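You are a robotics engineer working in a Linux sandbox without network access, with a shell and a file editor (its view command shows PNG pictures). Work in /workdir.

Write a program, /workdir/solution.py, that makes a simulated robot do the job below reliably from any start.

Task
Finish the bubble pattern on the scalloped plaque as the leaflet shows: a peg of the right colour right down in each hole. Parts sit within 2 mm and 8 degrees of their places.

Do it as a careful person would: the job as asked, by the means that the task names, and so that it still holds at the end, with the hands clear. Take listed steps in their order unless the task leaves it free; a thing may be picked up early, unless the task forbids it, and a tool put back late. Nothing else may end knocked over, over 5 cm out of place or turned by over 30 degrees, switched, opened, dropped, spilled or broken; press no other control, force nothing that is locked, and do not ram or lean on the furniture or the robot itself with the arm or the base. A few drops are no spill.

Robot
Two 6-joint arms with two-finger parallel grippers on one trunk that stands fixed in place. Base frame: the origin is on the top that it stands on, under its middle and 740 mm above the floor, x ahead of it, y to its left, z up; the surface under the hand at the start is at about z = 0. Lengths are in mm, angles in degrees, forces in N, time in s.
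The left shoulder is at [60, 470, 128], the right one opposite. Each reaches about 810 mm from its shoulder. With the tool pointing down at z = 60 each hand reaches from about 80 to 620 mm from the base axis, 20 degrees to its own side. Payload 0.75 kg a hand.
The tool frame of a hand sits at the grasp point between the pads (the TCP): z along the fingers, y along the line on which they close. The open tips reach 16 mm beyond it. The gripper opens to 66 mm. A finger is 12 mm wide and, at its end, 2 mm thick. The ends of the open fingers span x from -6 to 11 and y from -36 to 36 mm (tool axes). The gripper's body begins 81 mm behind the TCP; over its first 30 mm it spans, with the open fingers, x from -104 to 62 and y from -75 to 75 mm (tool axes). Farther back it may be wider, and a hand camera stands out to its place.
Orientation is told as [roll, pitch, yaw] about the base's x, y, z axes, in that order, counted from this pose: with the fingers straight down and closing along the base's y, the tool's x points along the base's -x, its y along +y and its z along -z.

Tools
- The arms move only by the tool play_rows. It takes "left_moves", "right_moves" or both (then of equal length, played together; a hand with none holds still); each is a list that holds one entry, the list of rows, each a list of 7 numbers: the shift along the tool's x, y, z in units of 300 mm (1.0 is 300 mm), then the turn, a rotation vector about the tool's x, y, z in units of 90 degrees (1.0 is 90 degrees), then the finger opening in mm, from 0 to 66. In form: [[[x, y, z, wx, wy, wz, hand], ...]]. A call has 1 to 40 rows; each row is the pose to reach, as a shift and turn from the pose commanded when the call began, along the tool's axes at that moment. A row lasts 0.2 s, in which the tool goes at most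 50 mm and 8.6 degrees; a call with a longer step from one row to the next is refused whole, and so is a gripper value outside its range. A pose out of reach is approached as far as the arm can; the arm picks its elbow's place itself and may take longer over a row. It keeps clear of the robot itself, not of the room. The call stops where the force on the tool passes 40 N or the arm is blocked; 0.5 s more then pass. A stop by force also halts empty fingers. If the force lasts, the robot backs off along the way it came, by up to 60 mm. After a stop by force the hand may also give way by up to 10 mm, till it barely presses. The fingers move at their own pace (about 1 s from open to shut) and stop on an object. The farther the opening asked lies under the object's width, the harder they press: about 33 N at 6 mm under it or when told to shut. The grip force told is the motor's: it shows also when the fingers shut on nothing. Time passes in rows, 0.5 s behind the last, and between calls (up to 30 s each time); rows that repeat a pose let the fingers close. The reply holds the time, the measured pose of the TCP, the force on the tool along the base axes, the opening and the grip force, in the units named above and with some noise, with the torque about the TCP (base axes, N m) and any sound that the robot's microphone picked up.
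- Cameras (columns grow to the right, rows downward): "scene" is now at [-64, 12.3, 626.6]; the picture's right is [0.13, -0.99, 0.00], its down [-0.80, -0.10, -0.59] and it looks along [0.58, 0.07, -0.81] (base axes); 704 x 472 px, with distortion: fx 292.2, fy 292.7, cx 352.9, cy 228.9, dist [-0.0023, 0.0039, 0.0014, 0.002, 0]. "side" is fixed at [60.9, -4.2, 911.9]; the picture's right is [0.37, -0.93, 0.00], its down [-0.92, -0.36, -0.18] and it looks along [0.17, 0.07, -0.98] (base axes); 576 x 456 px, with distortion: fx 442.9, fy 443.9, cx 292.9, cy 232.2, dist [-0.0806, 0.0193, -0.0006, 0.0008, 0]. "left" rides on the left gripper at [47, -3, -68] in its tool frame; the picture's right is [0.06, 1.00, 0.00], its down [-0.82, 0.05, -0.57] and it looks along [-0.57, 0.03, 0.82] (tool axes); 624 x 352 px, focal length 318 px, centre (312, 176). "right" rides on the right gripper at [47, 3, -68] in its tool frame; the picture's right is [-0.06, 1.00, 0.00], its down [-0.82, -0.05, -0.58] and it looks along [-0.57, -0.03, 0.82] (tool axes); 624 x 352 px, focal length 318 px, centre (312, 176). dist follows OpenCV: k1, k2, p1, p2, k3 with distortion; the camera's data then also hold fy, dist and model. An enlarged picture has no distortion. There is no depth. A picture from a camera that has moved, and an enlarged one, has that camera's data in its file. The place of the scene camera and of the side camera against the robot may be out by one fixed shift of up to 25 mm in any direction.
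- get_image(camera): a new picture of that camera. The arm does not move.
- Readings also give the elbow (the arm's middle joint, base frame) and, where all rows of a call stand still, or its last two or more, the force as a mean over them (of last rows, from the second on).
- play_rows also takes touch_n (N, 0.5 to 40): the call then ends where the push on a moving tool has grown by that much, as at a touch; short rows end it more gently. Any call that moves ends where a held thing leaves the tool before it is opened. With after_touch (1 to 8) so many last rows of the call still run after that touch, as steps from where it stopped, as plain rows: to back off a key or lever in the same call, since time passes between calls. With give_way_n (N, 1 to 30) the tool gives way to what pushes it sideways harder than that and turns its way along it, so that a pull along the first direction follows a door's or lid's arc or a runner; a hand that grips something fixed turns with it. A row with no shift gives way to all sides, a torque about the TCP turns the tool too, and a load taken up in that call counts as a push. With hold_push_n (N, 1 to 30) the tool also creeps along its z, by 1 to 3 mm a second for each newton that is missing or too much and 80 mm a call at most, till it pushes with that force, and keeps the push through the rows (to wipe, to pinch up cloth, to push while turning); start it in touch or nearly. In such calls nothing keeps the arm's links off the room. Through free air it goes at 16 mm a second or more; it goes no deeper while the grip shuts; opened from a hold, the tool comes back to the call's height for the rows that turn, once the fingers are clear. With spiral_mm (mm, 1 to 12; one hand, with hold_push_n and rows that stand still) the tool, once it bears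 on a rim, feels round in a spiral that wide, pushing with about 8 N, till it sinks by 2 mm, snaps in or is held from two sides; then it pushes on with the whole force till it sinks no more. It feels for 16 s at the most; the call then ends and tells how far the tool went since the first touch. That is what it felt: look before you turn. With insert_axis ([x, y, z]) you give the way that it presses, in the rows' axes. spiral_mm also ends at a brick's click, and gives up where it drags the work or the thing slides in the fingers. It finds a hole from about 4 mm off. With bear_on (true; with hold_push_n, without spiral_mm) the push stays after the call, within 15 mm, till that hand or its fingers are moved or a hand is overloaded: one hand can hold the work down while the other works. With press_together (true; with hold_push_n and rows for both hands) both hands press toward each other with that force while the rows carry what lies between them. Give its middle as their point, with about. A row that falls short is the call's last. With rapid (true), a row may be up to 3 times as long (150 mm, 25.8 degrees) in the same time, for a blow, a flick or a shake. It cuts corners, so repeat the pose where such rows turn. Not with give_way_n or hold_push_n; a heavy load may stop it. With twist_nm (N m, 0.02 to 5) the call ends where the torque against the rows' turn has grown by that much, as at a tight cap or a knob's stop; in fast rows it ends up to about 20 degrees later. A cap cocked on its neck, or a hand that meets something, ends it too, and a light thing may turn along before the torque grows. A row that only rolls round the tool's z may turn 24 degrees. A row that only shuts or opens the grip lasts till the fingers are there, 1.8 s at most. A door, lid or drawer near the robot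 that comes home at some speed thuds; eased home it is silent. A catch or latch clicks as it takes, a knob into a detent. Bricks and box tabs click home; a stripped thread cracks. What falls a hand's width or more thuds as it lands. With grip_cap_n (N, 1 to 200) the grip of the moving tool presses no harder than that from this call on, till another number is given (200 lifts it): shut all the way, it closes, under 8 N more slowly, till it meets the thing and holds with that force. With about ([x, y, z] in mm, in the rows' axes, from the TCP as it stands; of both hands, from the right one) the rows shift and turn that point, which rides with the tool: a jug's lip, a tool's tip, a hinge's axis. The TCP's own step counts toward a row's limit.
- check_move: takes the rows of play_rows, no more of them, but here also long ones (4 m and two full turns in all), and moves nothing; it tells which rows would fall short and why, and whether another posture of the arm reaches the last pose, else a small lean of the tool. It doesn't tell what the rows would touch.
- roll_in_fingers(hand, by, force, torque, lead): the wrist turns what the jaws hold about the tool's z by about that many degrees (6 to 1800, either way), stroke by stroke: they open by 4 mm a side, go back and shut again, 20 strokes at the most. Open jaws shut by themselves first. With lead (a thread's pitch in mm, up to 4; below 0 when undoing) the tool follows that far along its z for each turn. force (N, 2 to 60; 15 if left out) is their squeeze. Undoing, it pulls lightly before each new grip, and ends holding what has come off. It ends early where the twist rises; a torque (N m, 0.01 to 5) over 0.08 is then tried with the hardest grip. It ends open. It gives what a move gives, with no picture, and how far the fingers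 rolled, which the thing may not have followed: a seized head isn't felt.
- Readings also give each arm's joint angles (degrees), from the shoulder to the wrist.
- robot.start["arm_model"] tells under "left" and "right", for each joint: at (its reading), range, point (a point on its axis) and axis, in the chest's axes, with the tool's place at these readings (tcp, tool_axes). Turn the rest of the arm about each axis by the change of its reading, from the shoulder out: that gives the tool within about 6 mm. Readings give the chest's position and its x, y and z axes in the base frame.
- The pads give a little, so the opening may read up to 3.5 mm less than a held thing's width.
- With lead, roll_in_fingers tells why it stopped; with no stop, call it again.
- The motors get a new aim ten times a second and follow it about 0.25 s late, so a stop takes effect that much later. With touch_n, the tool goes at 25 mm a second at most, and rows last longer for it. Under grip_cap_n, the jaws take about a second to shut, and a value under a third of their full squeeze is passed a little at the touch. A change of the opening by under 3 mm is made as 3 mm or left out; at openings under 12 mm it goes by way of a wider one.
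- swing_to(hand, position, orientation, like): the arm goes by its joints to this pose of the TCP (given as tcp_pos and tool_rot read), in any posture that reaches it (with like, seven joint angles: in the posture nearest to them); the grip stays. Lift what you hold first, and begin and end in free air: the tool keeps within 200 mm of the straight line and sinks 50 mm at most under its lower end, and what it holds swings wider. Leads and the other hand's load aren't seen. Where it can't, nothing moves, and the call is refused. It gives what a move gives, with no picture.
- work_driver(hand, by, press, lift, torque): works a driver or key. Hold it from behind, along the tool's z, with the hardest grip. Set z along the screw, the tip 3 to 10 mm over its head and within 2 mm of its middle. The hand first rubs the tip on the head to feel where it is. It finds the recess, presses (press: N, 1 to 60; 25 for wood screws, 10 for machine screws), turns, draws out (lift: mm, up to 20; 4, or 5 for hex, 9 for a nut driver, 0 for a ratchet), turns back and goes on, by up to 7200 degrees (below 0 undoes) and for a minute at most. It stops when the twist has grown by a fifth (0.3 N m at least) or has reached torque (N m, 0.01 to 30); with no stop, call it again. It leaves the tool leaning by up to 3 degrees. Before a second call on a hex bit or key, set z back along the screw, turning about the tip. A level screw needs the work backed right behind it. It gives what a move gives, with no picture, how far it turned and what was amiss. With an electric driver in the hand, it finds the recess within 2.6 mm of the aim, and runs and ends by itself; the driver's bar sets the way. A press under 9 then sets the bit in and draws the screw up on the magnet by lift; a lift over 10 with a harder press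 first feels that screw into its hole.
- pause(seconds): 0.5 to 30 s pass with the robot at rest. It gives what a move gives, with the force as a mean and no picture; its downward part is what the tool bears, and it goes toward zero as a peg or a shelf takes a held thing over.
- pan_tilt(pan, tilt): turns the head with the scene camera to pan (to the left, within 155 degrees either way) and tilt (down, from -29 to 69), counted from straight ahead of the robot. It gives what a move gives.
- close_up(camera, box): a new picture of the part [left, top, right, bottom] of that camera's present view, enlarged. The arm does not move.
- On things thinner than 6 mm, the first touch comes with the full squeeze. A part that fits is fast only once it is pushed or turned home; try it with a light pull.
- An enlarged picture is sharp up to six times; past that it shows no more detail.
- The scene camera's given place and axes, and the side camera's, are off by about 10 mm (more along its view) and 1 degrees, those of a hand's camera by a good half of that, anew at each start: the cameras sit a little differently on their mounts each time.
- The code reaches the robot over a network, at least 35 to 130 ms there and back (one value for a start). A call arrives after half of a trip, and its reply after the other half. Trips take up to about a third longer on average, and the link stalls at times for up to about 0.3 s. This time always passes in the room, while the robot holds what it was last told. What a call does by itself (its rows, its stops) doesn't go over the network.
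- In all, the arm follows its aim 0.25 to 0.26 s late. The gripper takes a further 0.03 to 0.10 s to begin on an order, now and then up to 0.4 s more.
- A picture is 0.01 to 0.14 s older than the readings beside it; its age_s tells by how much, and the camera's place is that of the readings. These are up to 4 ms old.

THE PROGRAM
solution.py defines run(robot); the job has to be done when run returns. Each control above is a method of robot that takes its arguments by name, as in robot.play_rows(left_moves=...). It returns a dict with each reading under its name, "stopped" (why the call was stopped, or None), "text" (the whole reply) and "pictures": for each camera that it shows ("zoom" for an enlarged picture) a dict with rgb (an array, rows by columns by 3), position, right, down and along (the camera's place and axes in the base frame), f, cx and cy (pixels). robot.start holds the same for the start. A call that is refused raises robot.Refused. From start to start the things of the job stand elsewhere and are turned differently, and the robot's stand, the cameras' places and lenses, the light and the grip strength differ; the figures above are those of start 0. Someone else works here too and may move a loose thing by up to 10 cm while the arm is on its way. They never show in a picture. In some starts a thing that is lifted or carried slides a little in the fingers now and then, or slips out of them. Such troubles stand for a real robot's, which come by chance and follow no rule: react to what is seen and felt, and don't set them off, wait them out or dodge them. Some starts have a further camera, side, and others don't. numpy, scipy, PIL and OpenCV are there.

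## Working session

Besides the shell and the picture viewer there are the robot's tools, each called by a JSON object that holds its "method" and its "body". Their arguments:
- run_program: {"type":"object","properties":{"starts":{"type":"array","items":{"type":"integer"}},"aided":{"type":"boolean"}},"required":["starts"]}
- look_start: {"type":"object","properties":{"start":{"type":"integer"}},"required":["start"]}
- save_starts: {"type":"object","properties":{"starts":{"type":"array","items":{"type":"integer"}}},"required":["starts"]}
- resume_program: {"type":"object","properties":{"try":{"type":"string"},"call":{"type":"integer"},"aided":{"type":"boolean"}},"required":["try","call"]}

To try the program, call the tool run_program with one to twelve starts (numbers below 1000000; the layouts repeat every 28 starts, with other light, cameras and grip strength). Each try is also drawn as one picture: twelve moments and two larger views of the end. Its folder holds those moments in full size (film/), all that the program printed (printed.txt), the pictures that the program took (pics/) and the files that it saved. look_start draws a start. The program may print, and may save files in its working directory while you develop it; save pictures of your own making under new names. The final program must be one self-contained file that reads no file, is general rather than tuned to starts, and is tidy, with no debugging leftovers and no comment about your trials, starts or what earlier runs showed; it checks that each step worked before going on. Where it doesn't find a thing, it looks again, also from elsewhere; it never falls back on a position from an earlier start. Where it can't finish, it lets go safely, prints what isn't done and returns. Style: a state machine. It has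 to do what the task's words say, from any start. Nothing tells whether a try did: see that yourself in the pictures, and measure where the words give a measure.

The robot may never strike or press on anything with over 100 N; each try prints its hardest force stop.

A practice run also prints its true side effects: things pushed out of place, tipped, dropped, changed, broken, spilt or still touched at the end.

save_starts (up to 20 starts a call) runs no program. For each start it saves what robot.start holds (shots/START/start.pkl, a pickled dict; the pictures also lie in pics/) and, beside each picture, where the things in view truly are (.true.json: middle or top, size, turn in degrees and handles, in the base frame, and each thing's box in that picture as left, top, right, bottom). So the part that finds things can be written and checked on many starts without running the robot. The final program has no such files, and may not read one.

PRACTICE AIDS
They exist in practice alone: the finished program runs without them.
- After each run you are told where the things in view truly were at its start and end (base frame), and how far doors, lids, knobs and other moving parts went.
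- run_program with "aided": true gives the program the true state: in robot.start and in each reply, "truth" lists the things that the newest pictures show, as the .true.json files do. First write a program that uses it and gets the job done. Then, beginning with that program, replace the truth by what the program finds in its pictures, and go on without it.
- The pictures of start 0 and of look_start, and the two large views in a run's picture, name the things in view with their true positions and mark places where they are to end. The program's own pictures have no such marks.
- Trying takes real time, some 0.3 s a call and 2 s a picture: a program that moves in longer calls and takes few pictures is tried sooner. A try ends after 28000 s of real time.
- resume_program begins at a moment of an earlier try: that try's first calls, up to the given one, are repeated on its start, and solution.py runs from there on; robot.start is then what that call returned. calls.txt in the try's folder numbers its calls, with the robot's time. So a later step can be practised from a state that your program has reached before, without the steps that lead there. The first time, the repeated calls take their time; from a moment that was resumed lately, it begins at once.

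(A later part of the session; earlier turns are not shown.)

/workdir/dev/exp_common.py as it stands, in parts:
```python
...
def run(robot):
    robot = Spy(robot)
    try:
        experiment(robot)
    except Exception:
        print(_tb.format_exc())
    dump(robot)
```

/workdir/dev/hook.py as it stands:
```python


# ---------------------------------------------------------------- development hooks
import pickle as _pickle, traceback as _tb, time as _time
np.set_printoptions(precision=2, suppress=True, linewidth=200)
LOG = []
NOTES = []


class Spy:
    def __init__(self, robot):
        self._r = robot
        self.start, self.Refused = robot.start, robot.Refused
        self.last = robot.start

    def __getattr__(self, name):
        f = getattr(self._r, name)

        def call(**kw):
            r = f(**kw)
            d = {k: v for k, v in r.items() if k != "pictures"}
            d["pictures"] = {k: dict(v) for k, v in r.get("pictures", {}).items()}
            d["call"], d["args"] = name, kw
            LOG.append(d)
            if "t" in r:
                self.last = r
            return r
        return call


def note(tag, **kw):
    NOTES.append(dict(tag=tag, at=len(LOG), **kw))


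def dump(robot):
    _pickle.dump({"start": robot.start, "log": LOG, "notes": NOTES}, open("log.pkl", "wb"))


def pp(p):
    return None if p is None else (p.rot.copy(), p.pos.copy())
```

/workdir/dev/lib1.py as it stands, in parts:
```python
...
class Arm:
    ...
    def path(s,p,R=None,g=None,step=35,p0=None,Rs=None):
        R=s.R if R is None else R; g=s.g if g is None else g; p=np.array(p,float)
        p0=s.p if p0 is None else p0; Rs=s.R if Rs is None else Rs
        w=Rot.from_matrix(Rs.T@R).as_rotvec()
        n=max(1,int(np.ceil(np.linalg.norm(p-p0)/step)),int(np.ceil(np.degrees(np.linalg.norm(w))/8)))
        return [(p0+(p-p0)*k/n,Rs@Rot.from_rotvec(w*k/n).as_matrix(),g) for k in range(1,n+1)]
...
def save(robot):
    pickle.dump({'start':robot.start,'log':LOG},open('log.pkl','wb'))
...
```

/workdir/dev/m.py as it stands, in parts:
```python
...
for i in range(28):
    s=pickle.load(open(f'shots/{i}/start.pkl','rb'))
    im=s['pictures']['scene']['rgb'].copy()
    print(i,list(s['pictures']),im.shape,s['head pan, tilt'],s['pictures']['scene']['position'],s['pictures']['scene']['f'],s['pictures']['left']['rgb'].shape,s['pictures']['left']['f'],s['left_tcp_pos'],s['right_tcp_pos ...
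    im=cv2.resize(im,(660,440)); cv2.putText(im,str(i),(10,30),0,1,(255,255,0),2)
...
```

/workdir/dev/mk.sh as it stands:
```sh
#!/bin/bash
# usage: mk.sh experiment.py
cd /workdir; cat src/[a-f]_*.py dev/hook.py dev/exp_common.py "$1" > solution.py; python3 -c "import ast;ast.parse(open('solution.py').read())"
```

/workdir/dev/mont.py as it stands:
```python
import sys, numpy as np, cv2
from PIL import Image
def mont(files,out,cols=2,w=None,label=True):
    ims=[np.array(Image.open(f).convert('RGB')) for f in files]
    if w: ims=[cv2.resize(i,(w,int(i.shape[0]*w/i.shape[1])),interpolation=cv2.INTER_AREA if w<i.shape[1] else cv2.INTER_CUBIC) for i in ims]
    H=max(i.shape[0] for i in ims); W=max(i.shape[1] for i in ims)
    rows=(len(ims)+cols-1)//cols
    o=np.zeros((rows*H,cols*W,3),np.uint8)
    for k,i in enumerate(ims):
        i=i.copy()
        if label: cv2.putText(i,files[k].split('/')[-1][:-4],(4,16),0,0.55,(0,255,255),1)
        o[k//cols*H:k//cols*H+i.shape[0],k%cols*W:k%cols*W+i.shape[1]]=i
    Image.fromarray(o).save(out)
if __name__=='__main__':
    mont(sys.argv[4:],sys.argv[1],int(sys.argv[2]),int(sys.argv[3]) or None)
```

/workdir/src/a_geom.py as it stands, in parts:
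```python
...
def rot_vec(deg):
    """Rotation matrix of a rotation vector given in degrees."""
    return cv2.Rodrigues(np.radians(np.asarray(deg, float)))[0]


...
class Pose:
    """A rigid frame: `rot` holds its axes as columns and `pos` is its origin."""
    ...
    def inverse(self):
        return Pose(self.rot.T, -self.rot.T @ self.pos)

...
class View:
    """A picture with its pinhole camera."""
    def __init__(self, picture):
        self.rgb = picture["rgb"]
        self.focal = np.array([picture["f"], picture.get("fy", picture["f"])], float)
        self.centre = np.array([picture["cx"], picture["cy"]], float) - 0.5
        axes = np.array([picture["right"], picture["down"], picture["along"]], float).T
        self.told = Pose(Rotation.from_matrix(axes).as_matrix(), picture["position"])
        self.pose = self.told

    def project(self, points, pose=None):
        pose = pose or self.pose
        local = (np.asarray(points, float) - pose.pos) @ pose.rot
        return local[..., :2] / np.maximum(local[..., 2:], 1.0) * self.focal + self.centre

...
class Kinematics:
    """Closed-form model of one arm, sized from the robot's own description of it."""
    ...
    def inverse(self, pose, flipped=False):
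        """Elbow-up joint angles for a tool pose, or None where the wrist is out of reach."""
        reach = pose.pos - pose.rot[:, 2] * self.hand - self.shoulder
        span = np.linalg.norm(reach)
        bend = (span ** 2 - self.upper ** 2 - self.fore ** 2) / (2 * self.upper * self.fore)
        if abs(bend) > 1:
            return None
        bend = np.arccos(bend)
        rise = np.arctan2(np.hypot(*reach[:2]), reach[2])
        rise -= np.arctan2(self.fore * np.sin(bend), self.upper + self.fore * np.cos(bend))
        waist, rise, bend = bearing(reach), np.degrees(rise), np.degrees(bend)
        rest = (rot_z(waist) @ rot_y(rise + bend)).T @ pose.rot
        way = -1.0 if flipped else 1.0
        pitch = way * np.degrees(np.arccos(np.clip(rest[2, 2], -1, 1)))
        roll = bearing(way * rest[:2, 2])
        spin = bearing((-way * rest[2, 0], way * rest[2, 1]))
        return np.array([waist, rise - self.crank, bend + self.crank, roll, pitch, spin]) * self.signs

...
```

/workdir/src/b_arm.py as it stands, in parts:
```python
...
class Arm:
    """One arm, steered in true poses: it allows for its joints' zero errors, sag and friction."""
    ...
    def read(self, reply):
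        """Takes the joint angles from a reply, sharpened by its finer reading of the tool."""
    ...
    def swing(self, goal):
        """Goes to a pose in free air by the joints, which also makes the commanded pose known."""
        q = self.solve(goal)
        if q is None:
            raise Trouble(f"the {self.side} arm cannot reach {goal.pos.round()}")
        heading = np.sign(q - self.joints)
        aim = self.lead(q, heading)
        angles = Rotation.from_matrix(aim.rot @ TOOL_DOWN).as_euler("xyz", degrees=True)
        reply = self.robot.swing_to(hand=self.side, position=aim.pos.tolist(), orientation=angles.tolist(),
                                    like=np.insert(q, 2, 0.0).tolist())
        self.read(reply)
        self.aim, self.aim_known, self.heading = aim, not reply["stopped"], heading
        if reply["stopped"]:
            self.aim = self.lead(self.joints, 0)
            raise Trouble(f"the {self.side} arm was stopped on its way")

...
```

{"method": "run_program", "body": {"starts": [28,29,31,41,49,55], "aided": true}}

```text
start 28: the program ran to its end; ended at 43 s after 31 calls; force stops 0; side effects: none; picture: runs/011_start28/film.png
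truly, at the start (base frame, mm): scalloped plaque middle [313.0, 66.0, 9.0], turned -82.0 degrees; blue bubble peg middle [236.0, 277.0, 20.0], turned -70.0 degrees; blue bubble peg middle [97.0, -141.0, 12.0], turned -123.0 degrees; blue bubble peg middle [334.0, 263.0, 20.0], turned -70.0 degrees; red bubble peg middle [277.0, 292.0, 19.0], turned -70.0 degrees; red bubble peg middle [314.0, -119.0, 19.0], turned -78.0 degrees; red bubble peg middle [375.0, 278.0, 19.0], turned -70.0 degrees; red bubble peg middle [280.0, -173.0, 19.0], turned -78.0 degrees; green bubble peg middle [293.0, 249.0, 20.0], turned -70.0 degrees; green bubble peg middle [228.0, -137.0, 20.0], turned -78.0 degrees; green bubble peg middle [357.0, -110.0, 20.0], turned -78.0 degrees; pink bubble peg middle [360.0, 322.0, 21.0], turned -70.0 degrees; pink bubble peg middle [253.0, -57.0, 13.0], turned -62.0 degrees; pink bubble peg middle [319.0, 307.0, 21.0], turned -70.0 degrees; yellow bubble peg middle [323.0, -164.0, 20.0], turned -78.0 degrees; drop holder middle [297.0, -146.0, 9.0], turned -78.0 degrees
truly, at the end (base frame, mm): scalloped plaque middle [244.0, 82.0, 9.0], turned -82.0 degrees; blue bubble peg middle [236.0, 277.0, 20.0], turned -70.0 degrees; blue bubble peg middle [97.0, -141.0, 12.0], turned -123.0 degrees; blue bubble peg middle [334.0, 263.0, 20.0], turned -70.0 degrees; red bubble peg middle [277.0, 292.0, 19.0], turned -70.0 degrees; red bubble peg middle [314.0, -119.0, 19.0], turned -78.0 degrees; red bubble peg middle [375.0, 278.0, 19.0], turned -70.0 degrees; red bubble peg middle [280.0, -173.0, 19.0], turned -78.0 degrees; green bubble peg middle [293.0, 249.0, 20.0], turned -70.0 degrees; green bubble peg middle [228.0, -137.0, 20.0], turned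 -78.0 degrees; green bubble peg middle [357.0, -110.0, 20.0], turned -78.0 degrees; pink bubble peg middle [360.0, 322.0, 21.0], turned -70.0 degrees; pink bubble peg middle [253.0, -57.0, 13.0], turned -62.0 degrees; pink bubble peg middle [319.0, 307.0, 21.0], turned -70.0 degrees; yellow bubble peg middle [251.0, 234.0, 20.0], turned -70.0 degrees; drop holder middle [297.0, -146.0, 9.0], turned -78.0 degrees
plaque from scene [330.02  78.82  18.  ] 6.889602210190356 35
skip right -45 -18
skip right 0 -22
skip right 50 -10
Traceback (most recent call last):
  File "solution.py", line 573, in run
    experiment(robot)
    ~~~~~~~~~~^^^^^^^
  File "solution.py", line 579, in experiment
    (L, R), plaque = setup(robot)
                     ~~~~~^^^^^^^
  File "solution.py", line 561, in setup
    a.follow([a.tool.shifted(UP * 50), park_pose(a)])
    ~~~~~~~~^^^^^^^^^^^^^^^^^^^^^^^^^^^^^^^^^^^^^^^^^
  File "solution.py", line 262, in follow
    raise Trouble(f"the {self.side} arm cannot reach {goal.pos.round()}")
<run_path>.Trouble: the right arm cannot reach [310.  44. 130.]

start 29: the program ran to its end; ended at 96 s after 88 calls; force stops 0; side effects: none; picture: runs/011_start29/film.png
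truly, at the start (base frame, mm): scalloped plaque middle [291.0, -27.0, 9.0], turned -92.0 degrees; blue bubble peg middle [251.0, 217.0, 20.0], turned -84.0 degrees; blue bubble peg middle [230.0, -364.0, 12.0], turned 122.0 degrees; blue bubble peg middle [343.0, 180.0, 20.0], turned -84.0 degrees; red bubble peg middle [295.0, 221.0, 19.0], turned -84.0 degrees; red bubble peg middle [335.0, -225.0, 19.0], turned -92.0 degrees; red bubble peg middle [387.0, 184.0, 19.0], turned -84.0 degrees; red bubble peg middle [290.0, -270.0, 19.0], turned -92.0 degrees; green bubble peg middle [299.0, 175.0, 20.0], turned -84.0 degrees; green bubble peg middle [247.0, -223.0, 20.0], turned -92.0 degrees; green bubble peg middle [379.0, -226.0, 20.0], turned -92.0 degrees; pink bubble peg middle [382.0, 230.0, 21.0], turned -84.0 degrees; pink bubble peg middle [145.0, -55.0, 13.0], turned -8.0 degrees; pink bubble peg middle [338.0, 226.0, 21.0], turned -84.0 degrees; drop holder middle [313.0, -247.0, 9.0], turned -92.0 degrees; yellow bubble peg middle [334.0, -271.0, 20.0], turned -92.0 degrees
truly, at the end (base frame, mm): scalloped plaque middle [291.0, -27.0, 9.0], turned -92.0 degrees; blue bubble peg middle [251.0, 217.0, 20.0], turned -84.0 degrees; blue bubble peg middle [230.0, -364.0, 12.0], turned 122.0 degrees; blue bubble peg middle [343.0, 180.0, 20.0], turned -84.0 degrees; red bubble peg middle [295.0, 221.0, 19.0], turned -84.0 degrees; red bubble peg middle [335.0, -225.0, 19.0], turned -92.0 degrees; red bubble peg middle [387.0, 184.0, 19.0], turned -84.0 degrees; red bubble peg middle [290.0, -270.0, 19.0], turned -92.0 degrees; green bubble peg middle [299.0, 175.0, 20.0], turned -84.0 degrees; green bubble peg middle [247.0, -223.0, 20.0], turned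 -92.0 degrees; green bubble peg middle [379.0, -226.0, 20.0], turned -92.0 degrees; pink bubble peg middle [382.0, 230.0, 21.0], turned -84.0 degrees; pink bubble peg middle [145.0, -55.0, 13.0], turned -8.0 degrees; pink bubble peg middle [338.0, 226.0, 21.0], turned -84.0 degrees; yellow bubble peg middle [334.0, -271.0, 20.0], turned -92.0 degrees; drop holder middle [313.0, -247.0, 9.0], turned -92.0 degrees
plaque from scene [278.84 -27.    18.  ] -3.2117531232144576 35
skip left -45 -18
skip left 0 -22
no plaque right 45 12
no plaque right 50 -10
no plaque right 0 0
plaque [290.72 -27.34  18.  ] -3.0400726078542597 rms 0.2577773200435536
left [-1.61 -0.29 -0.04  2.86  1.94  0.82] [-0.07  0.15  0.03 -2.03  0.23  4.56] [ 0.03 -0.03  0.08 -0.08 -0.11 -0.23] [0.22 0.85 0.57 0.12 0.16 0.36]
right [-1.31 -0.57 -0.11  2.26  1.9  -1.65] [-0.04 -0.22 -0.3  -6.14  5.59 -9.34] [-0.29 -0.14  0.24  0.03 -0.05 -0.17] [0.2  0.73 0.48 0.16 0.09 0.38]

start 31: the program ran to its end; ended at 98 s after 87 calls; force stops 0; side effects: none; picture: runs/011_start31/film.png
truly, at the start (base frame, mm): scalloped plaque middle [206.0, -28.0, 9.0], turned -104.0 degrees; blue bubble peg middle [170.0, 222.0, 20.0], turned -84.0 degrees; blue bubble peg middle [123.0, -280.0, 12.0], turned 26.0 degrees; blue bubble peg middle [262.0, 186.0, 20.0], turned -84.0 degrees; red bubble peg middle [213.0, 227.0, 19.0], turned -84.0 degrees; red bubble peg middle [262.0, -222.0, 19.0], turned -90.0 degrees; red bubble peg middle [306.0, 191.0, 19.0], turned -84.0 degrees; red bubble peg middle [218.0, -268.0, 19.0], turned -90.0 degrees; green bubble peg middle [218.0, 181.0, 20.0], turned -84.0 degrees; green bubble peg middle [174.0, -222.0, 20.0], turned -90.0 degrees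; green bubble peg middle [306.0, -222.0, 20.0], turned -90.0 degrees; pink bubble peg middle [301.0, 236.0, 21.0], turned -84.0 degrees; pink bubble peg middle [225.0, -161.0, 13.0], turned -64.0 degrees; pink bubble peg middle [257.0, 232.0, 21.0], turned -84.0 degrees; plaque leaflet middle [471.0, -97.0, 133.0], turned -87.0 degrees; yellow bubble peg middle [262.0, -268.0, 20.0], turned -90.0 degrees
truly, at the end (base frame, mm): scalloped plaque middle [206.0, -28.0, 9.0], turned -104.0 degrees; blue bubble peg middle [170.0, 222.0, 20.0], turned -84.0 degrees; blue bubble peg middle [123.0, -280.0, 12.0], turned 26.0 degrees; blue bubble peg middle [262.0, 186.0, 20.0], turned -84.0 degrees; red bubble peg middle [213.0, 227.0, 19.0], turned -84.0 degrees; red bubble peg middle [262.0, -222.0, 19.0], turned -90.0 degrees; red bubble peg middle [306.0, 191.0, 19.0], turned -84.0 degrees; red bubble peg middle [218.0, -268.0, 19.0], turned -90.0 degrees; green bubble peg middle [218.0, 181.0, 20.0], turned -84.0 degrees; green bubble peg middle [174.0, -222.0, 20.0], turned -90.0 degrees; green bubble peg middle [306.0, -222.0, 20.0], turned -90.0 degrees; pink bubble peg middle [301.0, 236.0, 21.0], turned -84.0 degrees; pink bubble peg middle [225.0, -161.0, 13.0], turned -64.0 degrees; pink bubble peg middle [257.0, 232.0, 21.0], turned -84.0 degrees; yellow bubble peg middle [262.0, -268.0, 20.0], turned -90.0 degrees; drop holder middle [240.0, -245.0, 9.0], turned -90.0 degrees
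plaque from scene [223.44 -25.58  18.  ] -14.889528380450257 35
skip left 0 -22
plaque [205.23 -27.1   18.  ] -14.27018011256008 rms 0.340148902531682
left [-0.67 -0.34 -0.26  0.9   1.5   1.42] [ 0.05  0.04 -0.08 -2.54  6.06 -7.01] [-0.14  0.93 -0.   -0.11  0.01 -0.19] [0.26 0.76 0.66 0.16 0.16 0.41]
right [ 1.79  0.1  -0.73 -2.61 -0.88 -1.46] [ 0.28 -0.02 -0.11 -7.44  5.18 -1.97] [ 0.01  0.73 -0.14  0.12  0.15  0.04] [0.29 0.67 0.51 0.16 0.07 0.32]

start 41: the program ran to its end; ended at 100 s after 89 calls; force stops 0; side effects: none; picture: runs/011_start41/film.png
truly, at the start (base frame, mm): scalloped plaque middle [365.0, 72.0, 9.0], turned -85.0 degrees; blue bubble peg middle [216.0, 332.0, 20.0], turned -99.0 degrees; blue bubble peg middle [198.0, -230.0, 12.0], turned 83.0 degrees; blue bubble peg middle [296.0, 273.0, 20.0], turned -99.0 degrees; red bubble peg middle [259.0, 325.0, 19.0], turned -99.0 degrees; red bubble peg middle [330.0, -73.0, 11.0], turned -179.0 degrees; red bubble peg middle [339.0, 267.0, 19.0], turned -99.0 degrees; red bubble peg middle [234.0, -173.0, 19.0], turned -89.0 degrees; green bubble peg middle [231.0, 204.0, 9.0], turned 169.0 degrees; green bubble peg middle [189.0, -128.0, 20.0], turned -89.0 degrees; green bubble peg middle [321.0, -125.0, 20.0], turned -89.0 degrees; pink bubble peg middle [346.0, 312.0, 21.0], turned -99.0 degrees; pink bubble peg middle [233.0, -127.0, 21.0], turned -89.0 degrees; pink bubble peg middle [303.0, 319.0, 21.0], turned -99.0 degrees; yellow bubble peg middle [278.0, -172.0, 20.0], turned -89.0 degrees; drop holder middle [255.0, -150.0, 9.0], turned -89.0 degrees
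truly, at the end (base frame, mm): scalloped plaque middle [365.0, 72.0, 9.0], turned -85.0 degrees; blue bubble peg middle [216.0, 332.0, 20.0], turned -99.0 degrees; blue bubble peg middle [198.0, -230.0, 12.0], turned 83.0 degrees; blue bubble peg middle [296.0, 273.0, 20.0], turned -99.0 degrees; red bubble peg middle [259.0, 325.0, 19.0], turned -99.0 degrees; red bubble peg middle [330.0, -73.0, 11.0], turned -179.0 degrees; red bubble peg middle [339.0, 267.0, 19.0], turned -99.0 degrees; red bubble peg middle [234.0, -173.0, 19.0], turned -89.0 degrees; green bubble peg middle [148.0, 257.0, 12.0], turned -159.0 degrees; green bubble peg middle [189.0, -128.0, 20.0], turned -89.0 degrees; green bubble peg middle [321.0, -125.0, 20.0], turned -89.0 degrees; pink bubble peg middle [346.0, 312.0, 21.0], turned -99.0 degrees; pink bubble peg middle [233.0, -127.0, 21.0], turned -89.0 degrees; pink bubble peg middle [303.0, 319.0, 21.0], turned -99.0 degrees; drop holder middle [277.0, 299.0, 9.0], turned -99.0 degrees; yellow bubble peg middle [209.0, 287.0, 20.0], turned -99.0 degrees
plaque from scene [343.82  92.32  18.  ] 4.73098385933597 33
skip right -50 0
skip right -45 -18
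skip right 0 -22
skip right 50 -10
skip right 0 0
plaque [363.74  71.32  18.  ] 3.3016905227013136 rms 0.24596210786834855
left [ 0.64  0.24 -0.28 -2.19  0.36  0.24] [ 0.34  0.58  0.32 -2.65  3.34  6.42] [ 0.02  0.09  0.09  0.02  0.02 -0.32] [0.17 0.8  0.58 0.11 0.16 0.3 ]
right [-0.14 -0.27 -0.38 -0.45  2.21  0.52] [ 0.56 -0.29 -0.08 -8.02  1.13 -5.88] [ 0.07 -0.23  0.44  0.   -0.05 -0.02] [0.29 0.85 0.52 0.1  0.16 0.3 ]

start 49: the program ran to its end; ended at 83 s after 68 calls; force stops 0; side effects: none; picture: runs/011_start49/film.png
truly, at the start (base frame, mm): scalloped plaque middle [234.0, 64.0, 9.0], turned -83.0 degrees; blue bubble peg middle [266.0, 311.0, 20.0], turned -103.0 degrees; blue bubble peg middle [86.0, -273.0, 12.0], turned -103.0 degrees; blue bubble peg middle [342.0, 246.0, 20.0], turned -103.0 degrees; red bubble peg middle [309.0, 301.0, 19.0], turned -103.0 degrees; red bubble peg middle [139.0, -142.0, 19.0], turned -67.0 degrees; red bubble peg middle [385.0, 236.0, 19.0], turned -103.0 degrees; red bubble peg middle [117.0, -201.0, 19.0], turned -67.0 degrees; green bubble peg middle [299.0, 256.0, 20.0], turned -103.0 degrees; green bubble peg middle [58.0, -177.0, 20.0], turned -67.0 degrees; green bubble peg middle [179.0, -124.0, 20.0], turned -67.0 degrees; pink bubble peg middle [395.0, 281.0, 21.0], turned -103.0 degrees; pink bubble peg middle [98.0, -159.0, 21.0], turned -67.0 degrees; pink bubble peg middle [352.0, 291.0, 21.0], turned -103.0 degrees; plaque leaflet middle [487.0, -38.0, 133.0], turned -90.0 degrees; drop holder middle [326.0, 274.0, 9.0], turned -103.0 degrees
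truly, at the end (base frame, mm): scalloped plaque middle [234.0, 64.0, 9.0], turned -83.0 degrees; blue bubble peg middle [266.0, 311.0, 20.0], turned -103.0 degrees; blue bubble peg middle [86.0, -273.0, 12.0], turned -103.0 degrees; blue bubble peg middle [342.0, 246.0, 20.0], turned -103.0 degrees; red bubble peg middle [309.0, 301.0, 19.0], turned -103.0 degrees; red bubble peg middle [139.0, -142.0, 19.0], turned -67.0 degrees; red bubble peg middle [385.0, 236.0, 19.0], turned -103.0 degrees; red bubble peg middle [117.0, -201.0, 19.0], turned -67.0 degrees; green bubble peg middle [299.0, 256.0, 20.0], turned -103.0 degrees; green bubble peg middle [58.0, -177.0, 20.0], turned -67.0 degrees; green bubble peg middle [179.0, -124.0, 20.0], turned -67.0 degrees; pink bubble peg middle [395.0, 281.0, 21.0], turned -103.0 degrees; pink bubble peg middle [98.0, -159.0, 21.0], turned -67.0 degrees; pink bubble peg middle [352.0, 291.0, 21.0], turned -103.0 degrees; yellow bubble peg middle [256.0, 266.0, 20.0], turned -103.0 degrees; drop holder middle [326.0, 274.0, 9.0], turned -103.0 degrees
plaque from scene [220.73  74.    18.  ] 6.374388110061593 35
skip right -45 -18
skip right 0 -22
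plaque [239.55  65.72  18.  ] 4.8196222282561925 rms 0.20477195816147234
left [ 1.61  0.14 -0.23 -5.04 -1.6  -2.  ] [-0.2   0.17  0.45 -3.97  1.38  1.16] [ 0.88  0.5   0.15 -0.11  0.26  0.59] [0.35 0.75 0.64 0.1  0.11 0.36]
right [-0.22 -0.05 -0.75  0.42 -0.17 -0.33] [-0.01  0.44  0.21  2.47 -4.88  0.98] [ 0.28  0.33  0.2   0.17 -0.02  0.16] [0.21 0.8  0.64 0.1  0.12 0.34]
the right arm was stopped on its way
the right arm was stopped on its way

start 55: the program ran to its end; ended at 103 s after 97 calls; force stops 0; side effects: none; picture: runs/011_start55/film.png
truly, at the start (base frame, mm): scalloped plaque middle [225.0, -40.0, 9.0], turned -92.0 degrees; blue bubble peg middle [134.0, 235.0, 20.0], turned -114.0 degrees; blue bubble peg middle [98.0, -210.0, 12.0], turned -18.0 degrees; blue bubble peg middle [196.0, 157.0, 20.0], turned -114.0 degrees; red bubble peg middle [174.0, 217.0, 19.0], turned -114.0 degrees; red bubble peg middle [262.0, -222.0, 19.0], turned -90.0 degrees; red bubble peg middle [236.0, 140.0, 19.0], turned -114.0 degrees; red bubble peg middle [218.0, -268.0, 19.0], turned -90.0 degrees; green bubble peg middle [155.0, 175.0, 20.0], turned -114.0 degrees; green bubble peg middle [174.0, -222.0, 20.0], turned -90.0 degrees; green bubble peg middle [352.0, -239.0, 11.0], turned 96.0 degrees; pink bubble peg middle [254.0, 182.0, 21.0], turned -114.0 degrees; pink bubble peg middle [292.0, -185.0, 13.0], turned -82.0 degrees; pink bubble peg middle [214.0, 200.0, 21.0], turned -114.0 degrees; plaque leaflet middle [471.0, 54.0, 133.0], turned -85.0 degrees; yellow bubble peg middle [262.0, -268.0, 20.0], turned -90.0 degrees
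truly, at the end (base frame, mm): scalloped plaque middle [225.0, -40.0, 9.0], turned -92.0 degrees; blue bubble peg middle [134.0, 235.0, 20.0], turned -114.0 degrees; blue bubble peg middle [98.0, -210.0, 12.0], turned -18.0 degrees; blue bubble peg middle [196.0, 157.0, 20.0], turned -114.0 degrees; red bubble peg middle [174.0, 217.0, 19.0], turned -114.0 degrees; red bubble peg middle [262.0, -222.0, 19.0], turned -90.0 degrees; red bubble peg middle [236.0, 140.0, 19.0], turned -114.0 degrees; red bubble peg middle [218.0, -268.0, 19.0], turned -90.0 degrees; green bubble peg middle [155.0, 175.0, 20.0], turned -114.0 degrees; green bubble peg middle [174.0, -222.0, 20.0], turned -90.0 degrees; green bubble peg middle [352.0, -239.0, 11.0], turned 96.0 degrees; pink bubble peg middle [254.0, 182.0, 21.0], turned -114.0 degrees; pink bubble peg middle [292.0, -185.0, 13.0], turned -82.0 degrees; pink bubble peg middle [214.0, 200.0, 21.0], turned -114.0 degrees; yellow bubble peg middle [262.0, -268.0, 20.0], turned -90.0 degrees; drop holder middle [240.0, -245.0, 9.0], turned -90.0 degrees
plaque from scene [200.02 -37.5   18.  ] -2.531910962462057 38
skip left 0 -22
plaque [231.66 -38.2   18.  ] -2.723087347605047 rms 0.3207280232767874
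left [-1.27 -0.08 -0.15  0.76  0.44 -4.33] [-0.16 -0.09  0.13  2.81  2.34  9.62] [ 0.04  1.03 -0.05 -0.14  0.   -0.12] [0.2  0.7  0.59 0.15 0.16 0.29]
right [-1.79 -0.27 -0.33  3.06  0.5  -2.1 ] [-0.24 -0.29 -0.55  3.5   2.2  -4.06] [-0.19  0.57  0.27 -0.13 -0.17 -0.26] [0.27 0.76 0.69 0.09 0.16 0.3 ]
Traceback (most recent call last):
  File "solution.py", line 573, in run
    experiment(robot)
    ~~~~~~~~~~^^^^^^^
  File "solution.py", line 616, in experiment
    a.follow([a.tool.shifted(UP * 60), park_pose(a)])
    ~~~~~~~~^^^^^^^^^^^^^^^^^^^^^^^^^^^^^^^^^^^^^^^^^
  File "solution.py", line 268, in follow
    if not self.play(commands[1:]):
           ~~~~~~~~~^^^^^^^^^^^^^^
  File "solution.py", line 245, in play
    reply = self.robot.play_rows(**{self.side + "_moves": [np.array(rows, float).tolist()]}, **options)
  File "solution.py", line 504, in call
    r = f(**kw)
Refused: row 1 steps farther than a row can; nothing moved
```

```bash
cd /workdir; cat > dev/ld.py <<'EOF'
import sys; sys.path.insert(0,'/workdir')
import pickle, numpy as np, cv2, glob, types
from PIL import Image
S=types.ModuleType('S'); exec(compile(''.join(open(f).read() for f in sorted(glob.glob('/workdir/src/[a-z]_*.py'))),'all.py','exec'),S.__dict__)
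np.set_printoptions(precision=2,suppress=True,linewidth=200)
def load(run): return pickle.load(open(glob.glob(f'/workdir/runs/{run}*/log.pkl')[0] if not run.endswith('.pkl') else run,'rb'))
def view(D,n):
    d=D['log'][n['at']-1]; v=S.View(list(d['pictures'].values())[0])
    if n.get('pose'): v.pose=S.Pose(*n['pose'])
    return v
def sheet(ims,cols,out='/workdir/dev/m.png'):
    H=max(i.shape[0] for i in ims); W=max(i.shape[1] for i in ims); rows=(len(ims)+cols-1)//cols
    o=np.zeros((rows*H,cols*W,3),np.uint8)
    for k,i in enumerate(ims): o[k//cols*H:k//cols*H+i.shape[0],k%cols*W:k%cols*W+i.shape[1]]=i
    Image.fromarray(o).save(out)
EOF
python3 - <<'EOF'
import sys; sys.path.insert(0,'dev')
from ld import *
D=load('011_start49')
for i,d in enumerate(D['log']):
    if d.get('stopped') or 'out of reach' in d['text']:
        print(i,d['call'],d['text'][:400].replace('\n',' | '), d['right_joint angles'],d['right_tcp_pos'])
D=load('011_start55')
for d in D['log'][-3:]:
    print(d['call'],d['text'][:200].replace('\n',' | '),d.get('right_joint angles'),d.get('right_tcp_pos'))
M=[]
for r in ['011_start29','011_start31','011_start41','011_start49','011_start55']:
    D=load(r)
    for n in D['notes']:
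        if n['tag']=='view2': M.append(n['miss'])
M=np.array(M); print(len(M)); print(np.sqrt((M**2).mean(0))); print(np.abs(M).max(0)); print(np.median(np.abs(M),0))
EOF
```

```text
63 play_rows t: 77.5 | left_tcp_pos: [315.0, 430.5, 240.3] | left_tool_rot: [-4.8, 2.3, 3.2] | left_wrist_force: [1.7, -0.1, 1.4] | left_torque: [-0.04, 0.13, -0.03] | left_gripper_width: 66.0 | left_grasp_force: 0.0 | left_joint angles: [4.9, -18.1, 0.0, 106.7, 5.1, 93.0, 8.3] | left_elbow: [23.0, 473.1, 432.1] | right_tcp_pos: [220.6, -397.7, 177.5] | right_tool_rot: [0.0, 0.9, 33.3] | right_wrist_force: [-0.8, -1.1, -5.0] | right_ [24.4, -34.1, 0.0, 130.4, -0.2, 84.7, -8.9] [220.6, -397.7, 177.5]
65 play_rows t: 79.7 | left_tcp_pos: [315.0, 430.5, 240.2] | left_tool_rot: [-4.8, 2.3, 3.2] | left_wrist_force: [1.5, 1.4, 1.6] | left_torque: [-0.05, 0.12, 0.0] | left_gripper_width: 66.0 | left_grasp_force: 0.1 | left_joint angles: [4.9, -18.1, 0.0, 106.7, 5.0, 93.0, 8.3] | left_elbow: [23.0, 473.1, 432.1] | right_tcp_pos: [220.6, -400.9, 210.0] | right_tool_rot: [-0.5, 1.2, 32.5] | right_wrist_force: [-2.1, -0.2, -3.1] | right_to [24.1, -34.6, 0.0, 124.4, -0.6, 91.3, -8.5] [220.6, -400.9, 210.0]
play_rows t: 101.7 | left_tcp_pos: [323.0, 437.1, 239.9] | left_tool_rot: [0.5, -0.3, 3.3] | left_wrist_force: [-0.5, 0.0, -0.5] | left_torque: [-0.01, -0.01, -0.08] | left_gripper_width: 66.1 | left_grasp_force: 0.1 | left_ [54.6, -11.2, 0.0, 132.6, -3.4, 55.4, -0.3] [223.0, -257.2, 78.6]
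play_rows t: 102.5 | left_tcp_pos: [323.0, 437.1, 239.9] | left_tool_rot: [0.5, -0.3, 3.3] | left_wrist_force: [-0.7, 0.2, -0.3] | left_torque: [0.03, -0.05, -0.1] | left_gripper_width: 66.1 | left_grasp_force: 0.0 | left_jo [56.6, -13.7, 0.0, 133.4, -5.1, 55.7, -0.4] [217.8, -257.6, 87.0]
get_image taken None None
29
[[1.69 1.55 1.65]
 [1.22 0.83 1.81]
 [2.74 0.96 3.19]
 [2.1  1.39 4.33]]
[[ 3.22  3.56  4.04]
 [ 3.69  2.42  8.05]
 [12.69  3.04 14.1 ]
 [ 9.24  6.68 22.25]]
[[1.17 1.2  0.96]
 [0.59 0.44 0.62]
 [0.85 0.51 1.32]
 [0.6  0.37 0.95]]
```

```bash
cd /workdir; python3 - <<'EOF'
import sys; sys.path.insert(0,'dev')
from ld import *
D=load('011_start49')
for i,d in enumerate(D['log']):
    if d.get('stopped') or 'out of reach' in d['text']:
        print(i,[l for l in d['text'].split('\n') if 'reach' in l or 'stop' in l], len(d['args']['right_moves'][0]))
print(S.Kinematics(D['start'],'right').limits)
def replay(D,lo=0,hi=999):
    class Rb: start=D['start']
    A={s:S.Arm(Rb,s) for s in('left','right')}
    for i,d in enumerate(D['log']):
        a=None
        if d['call']=='swing_to':
            a=A[d['args']['hand']]; a.aim=S.Pose(S.Rotation.from_euler('xyz',d['args']['orientation'],degrees=True).as_matrix()@S.TOOL_DOWN,d['args']['position']); n=0
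        elif d['call']=='play_rows':
            s='left' if 'left_moves' in d['args'] else 'right'; a=A[s]; r=np.array(d['args'][s+'_moves'][0]); n=len(r); r=r[-1]
            a.aim=a.aim@S.Pose(S.rot_vec(r[3:6]*90),r[:3]*300)
        if a:
            q0=a.joints; a.read(d); qc=a.kin.inverse(a.aim)
            if lo<=i<hi: print(i,a.side[0],n,'q',a.joints.round(1),'moved',a.joints-q0,'lag',a.joints-qc if qc is not None else None)
D=load('011_start55'); replay(D,105,999)
EOF
```

```text
63 ['stops so far: 1', 'stopped in row 9 (right hand): the arm was blocked (upper arm on something outside); the commanded pose is now the measured one'] 15
65 ['stops so far: 2', 'stopped in row 4 (right hand): the arm was blocked (upper arm on something outside); the commanded pose is now the measured one'] 9
[[-175.  175.]
 [-104.   70.]
 [   2.  178.]
 [-175.  175.]
 [-105.  126.]
 [-175.  175.]]
```

View /workdir/runs/011_start49/film.png

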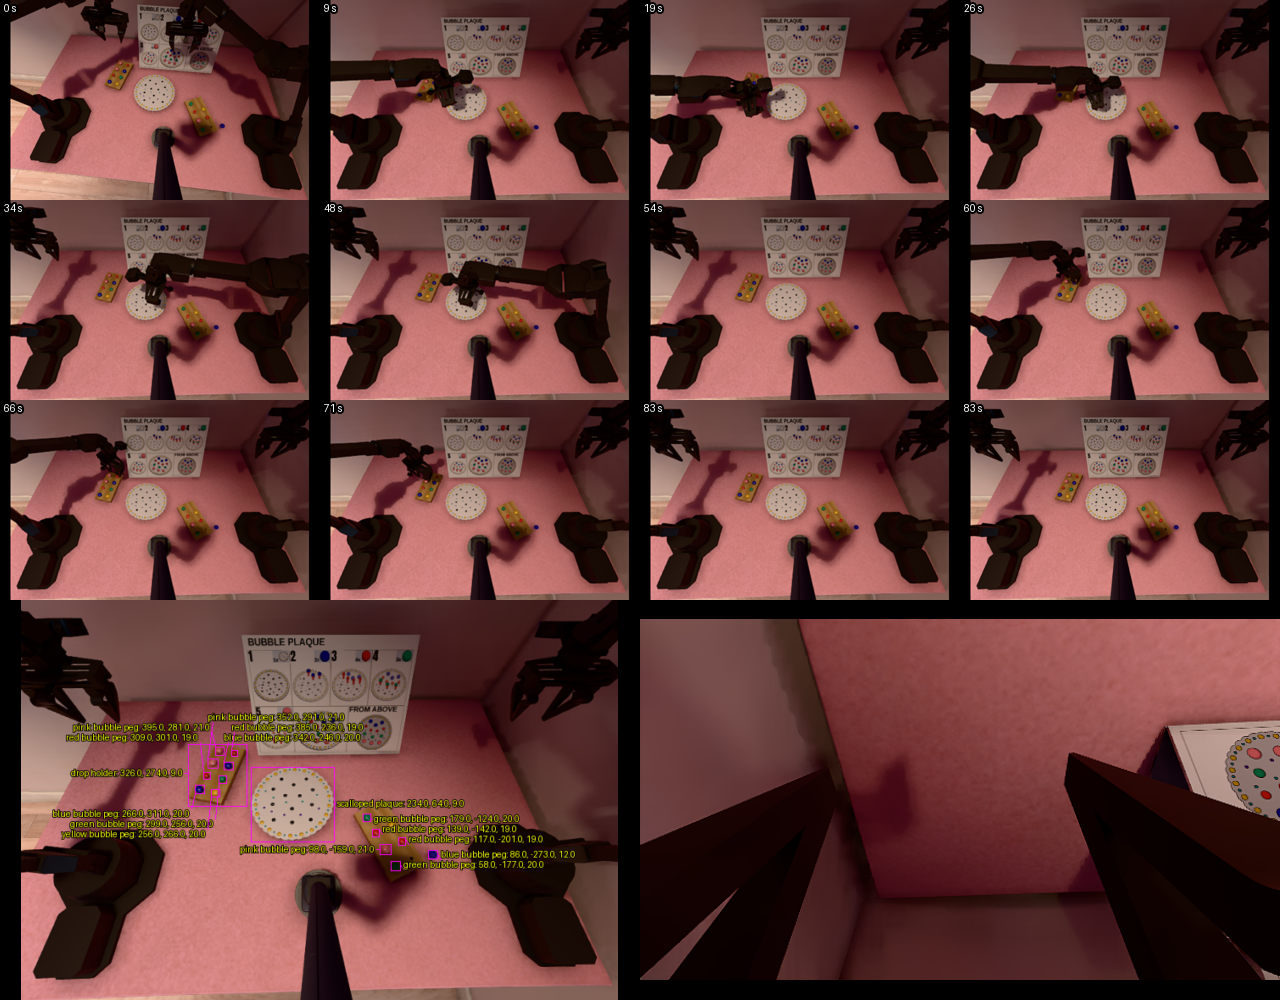

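```bash
cd /workdir; cat > dev/b3.py <<'EOF'
import sys; sys.path.insert(0,'dev')
from ld import *
def top(v,xr=(-300,800),yr=(-800,800),s=0.2,z=0,g=0.5):
    xs=np.arange(xr[1],xr[0],-1/s); ys=np.arange(yr[1],yr[0],-1/s)
    P=np.stack(np.broadcast_arrays(xs[:,None],ys[None,:],z*1.0),-1); u=v.project(P).astype(np.float32)
    im=cv2.remap(v.rgb,u[...,0],u[...,1],cv2.INTER_LINEAR); im=(255*(im/255.)**g).astype(np.uint8)
    for y in(-700,-600,-500,500,600): im[::3,int((yr[1]-y)*s)]=(255,255,0)
    return im
ims=[]
for i in range(0,28):
    st=pickle.load(open(f'shots/{i}/start.pkl','rb')); im=top(S.View(st['pictures']['scene']),s=0.16); cv2.putText(im,str(i),(2,14),0,0.5,(255,255,255),1); ims.append(im)
sheet(ims,5)
EOF
python3 dev/b3.py
```

```text
(no output)
```

View /workdir/dev/m.png

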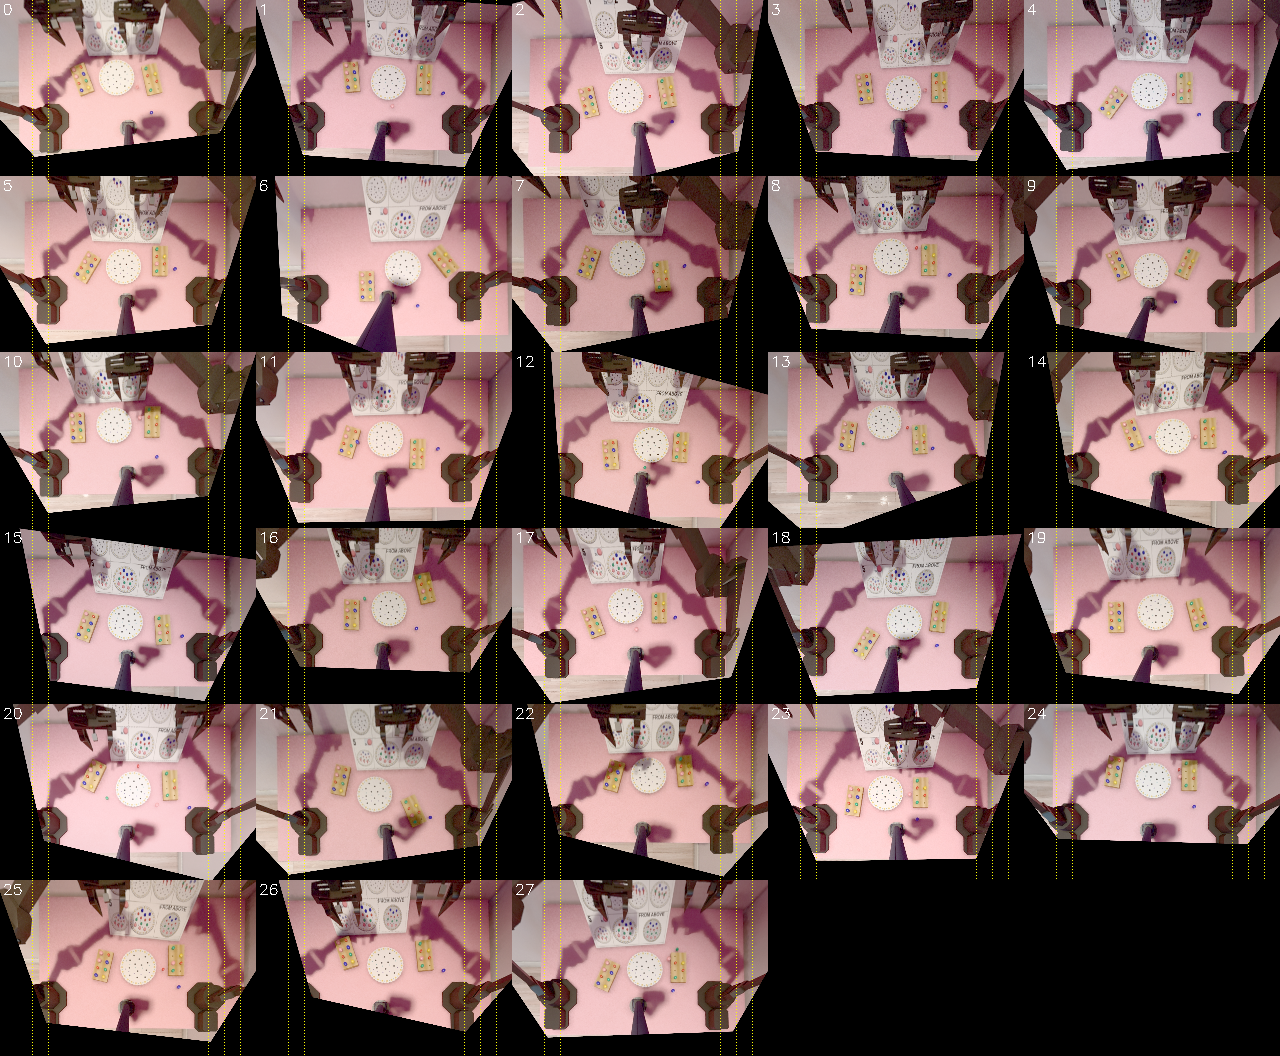

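```bash
cd /workdir; cat > dev/e3.py <<'EOF'

def experiment(robot):
    for pan, tilt in [(-90, 25), (-130, 25), (90, 25), (0, 10)]:
        robot.pan_tilt(pan=pan, tilt=tilt); robot.get_image(camera="scene")
EOF
dev/mk.sh dev/e3.py
```

```text
(no output)
```

{"method": "run_program", "body": {"starts": [49], "aided": true}}

```text
start 49: the program ran to its end; ended at 10 s after 8 calls; force stops 0; side effects: none; picture: runs/012_start49/film.png
truly, at the start (base frame, mm): scalloped plaque middle [234.0, 64.0, 9.0], turned -83.0 degrees; blue bubble peg middle [266.0, 311.0, 20.0], turned -103.0 degrees; blue bubble peg middle [86.0, -273.0, 12.0], turned -103.0 degrees; blue bubble peg middle [342.0, 246.0, 20.0], turned -103.0 degrees; red bubble peg middle [309.0, 301.0, 19.0], turned -103.0 degrees; red bubble peg middle [139.0, -142.0, 19.0], turned -67.0 degrees; red bubble peg middle [385.0, 236.0, 19.0], turned -103.0 degrees; red bubble peg middle [117.0, -201.0, 19.0], turned -67.0 degrees; green bubble peg middle [299.0, 256.0, 20.0], turned -103.0 degrees; green bubble peg middle [58.0, -177.0, 20.0], turned -67.0 degrees; green bubble peg middle [179.0, -124.0, 20.0], turned -67.0 degrees; pink bubble peg middle [395.0, 281.0, 21.0], turned -103.0 degrees; pink bubble peg middle [98.0, -159.0, 21.0], turned -67.0 degrees; pink bubble peg middle [352.0, 291.0, 21.0], turned -103.0 degrees; plaque leaflet middle [487.0, -38.0, 133.0], turned -90.0 degrees; drop holder middle [326.0, 274.0, 9.0], turned -103.0 degrees
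truly, at the end (base frame, mm): scalloped plaque middle [234.0, 64.0, 9.0], turned -83.0 degrees; blue bubble peg middle [266.0, 311.0, 20.0], turned -103.0 degrees; blue bubble peg middle [342.0, 246.0, 20.0], turned -103.0 degrees; red bubble peg middle [309.0, 301.0, 19.0], turned -103.0 degrees; red bubble peg middle [139.0, -142.0, 19.0], turned -67.0 degrees; red bubble peg middle [385.0, 236.0, 19.0], turned -103.0 degrees; red bubble peg middle [117.0, -201.0, 19.0], turned -67.0 degrees; green bubble peg middle [299.0, 256.0, 20.0], turned -103.0 degrees; green bubble peg middle [179.0, -124.0, 20.0], turned -67.0 degrees; pink bubble peg middle [395.0, 281.0, 21.0], turned -103.0 degrees; pink bubble peg middle [98.0, -159.0, 21.0], turned -67.0 degrees; pink bubble peg middle [352.0, 291.0, 21.0], turned -103.0 degrees; plaque leaflet middle [487.0, -38.0, 133.0], turned -90.0 degrees; drop holder middle [326.0, 274.0, 9.0], turned -103.0 degrees; yellow bubble peg middle [256.0, 266.0, 20.0], turned -103.0 degrees; yellow bubble peg middle [157.0, -184.0, 20.0], turned -67.0 degrees
```

```bash
cd /workdir; python3 dev/mont.py dev/m.png 2 0 $(ls runs/012_start49/pics/*.png | tail -4)
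```

```text
(no output)
```

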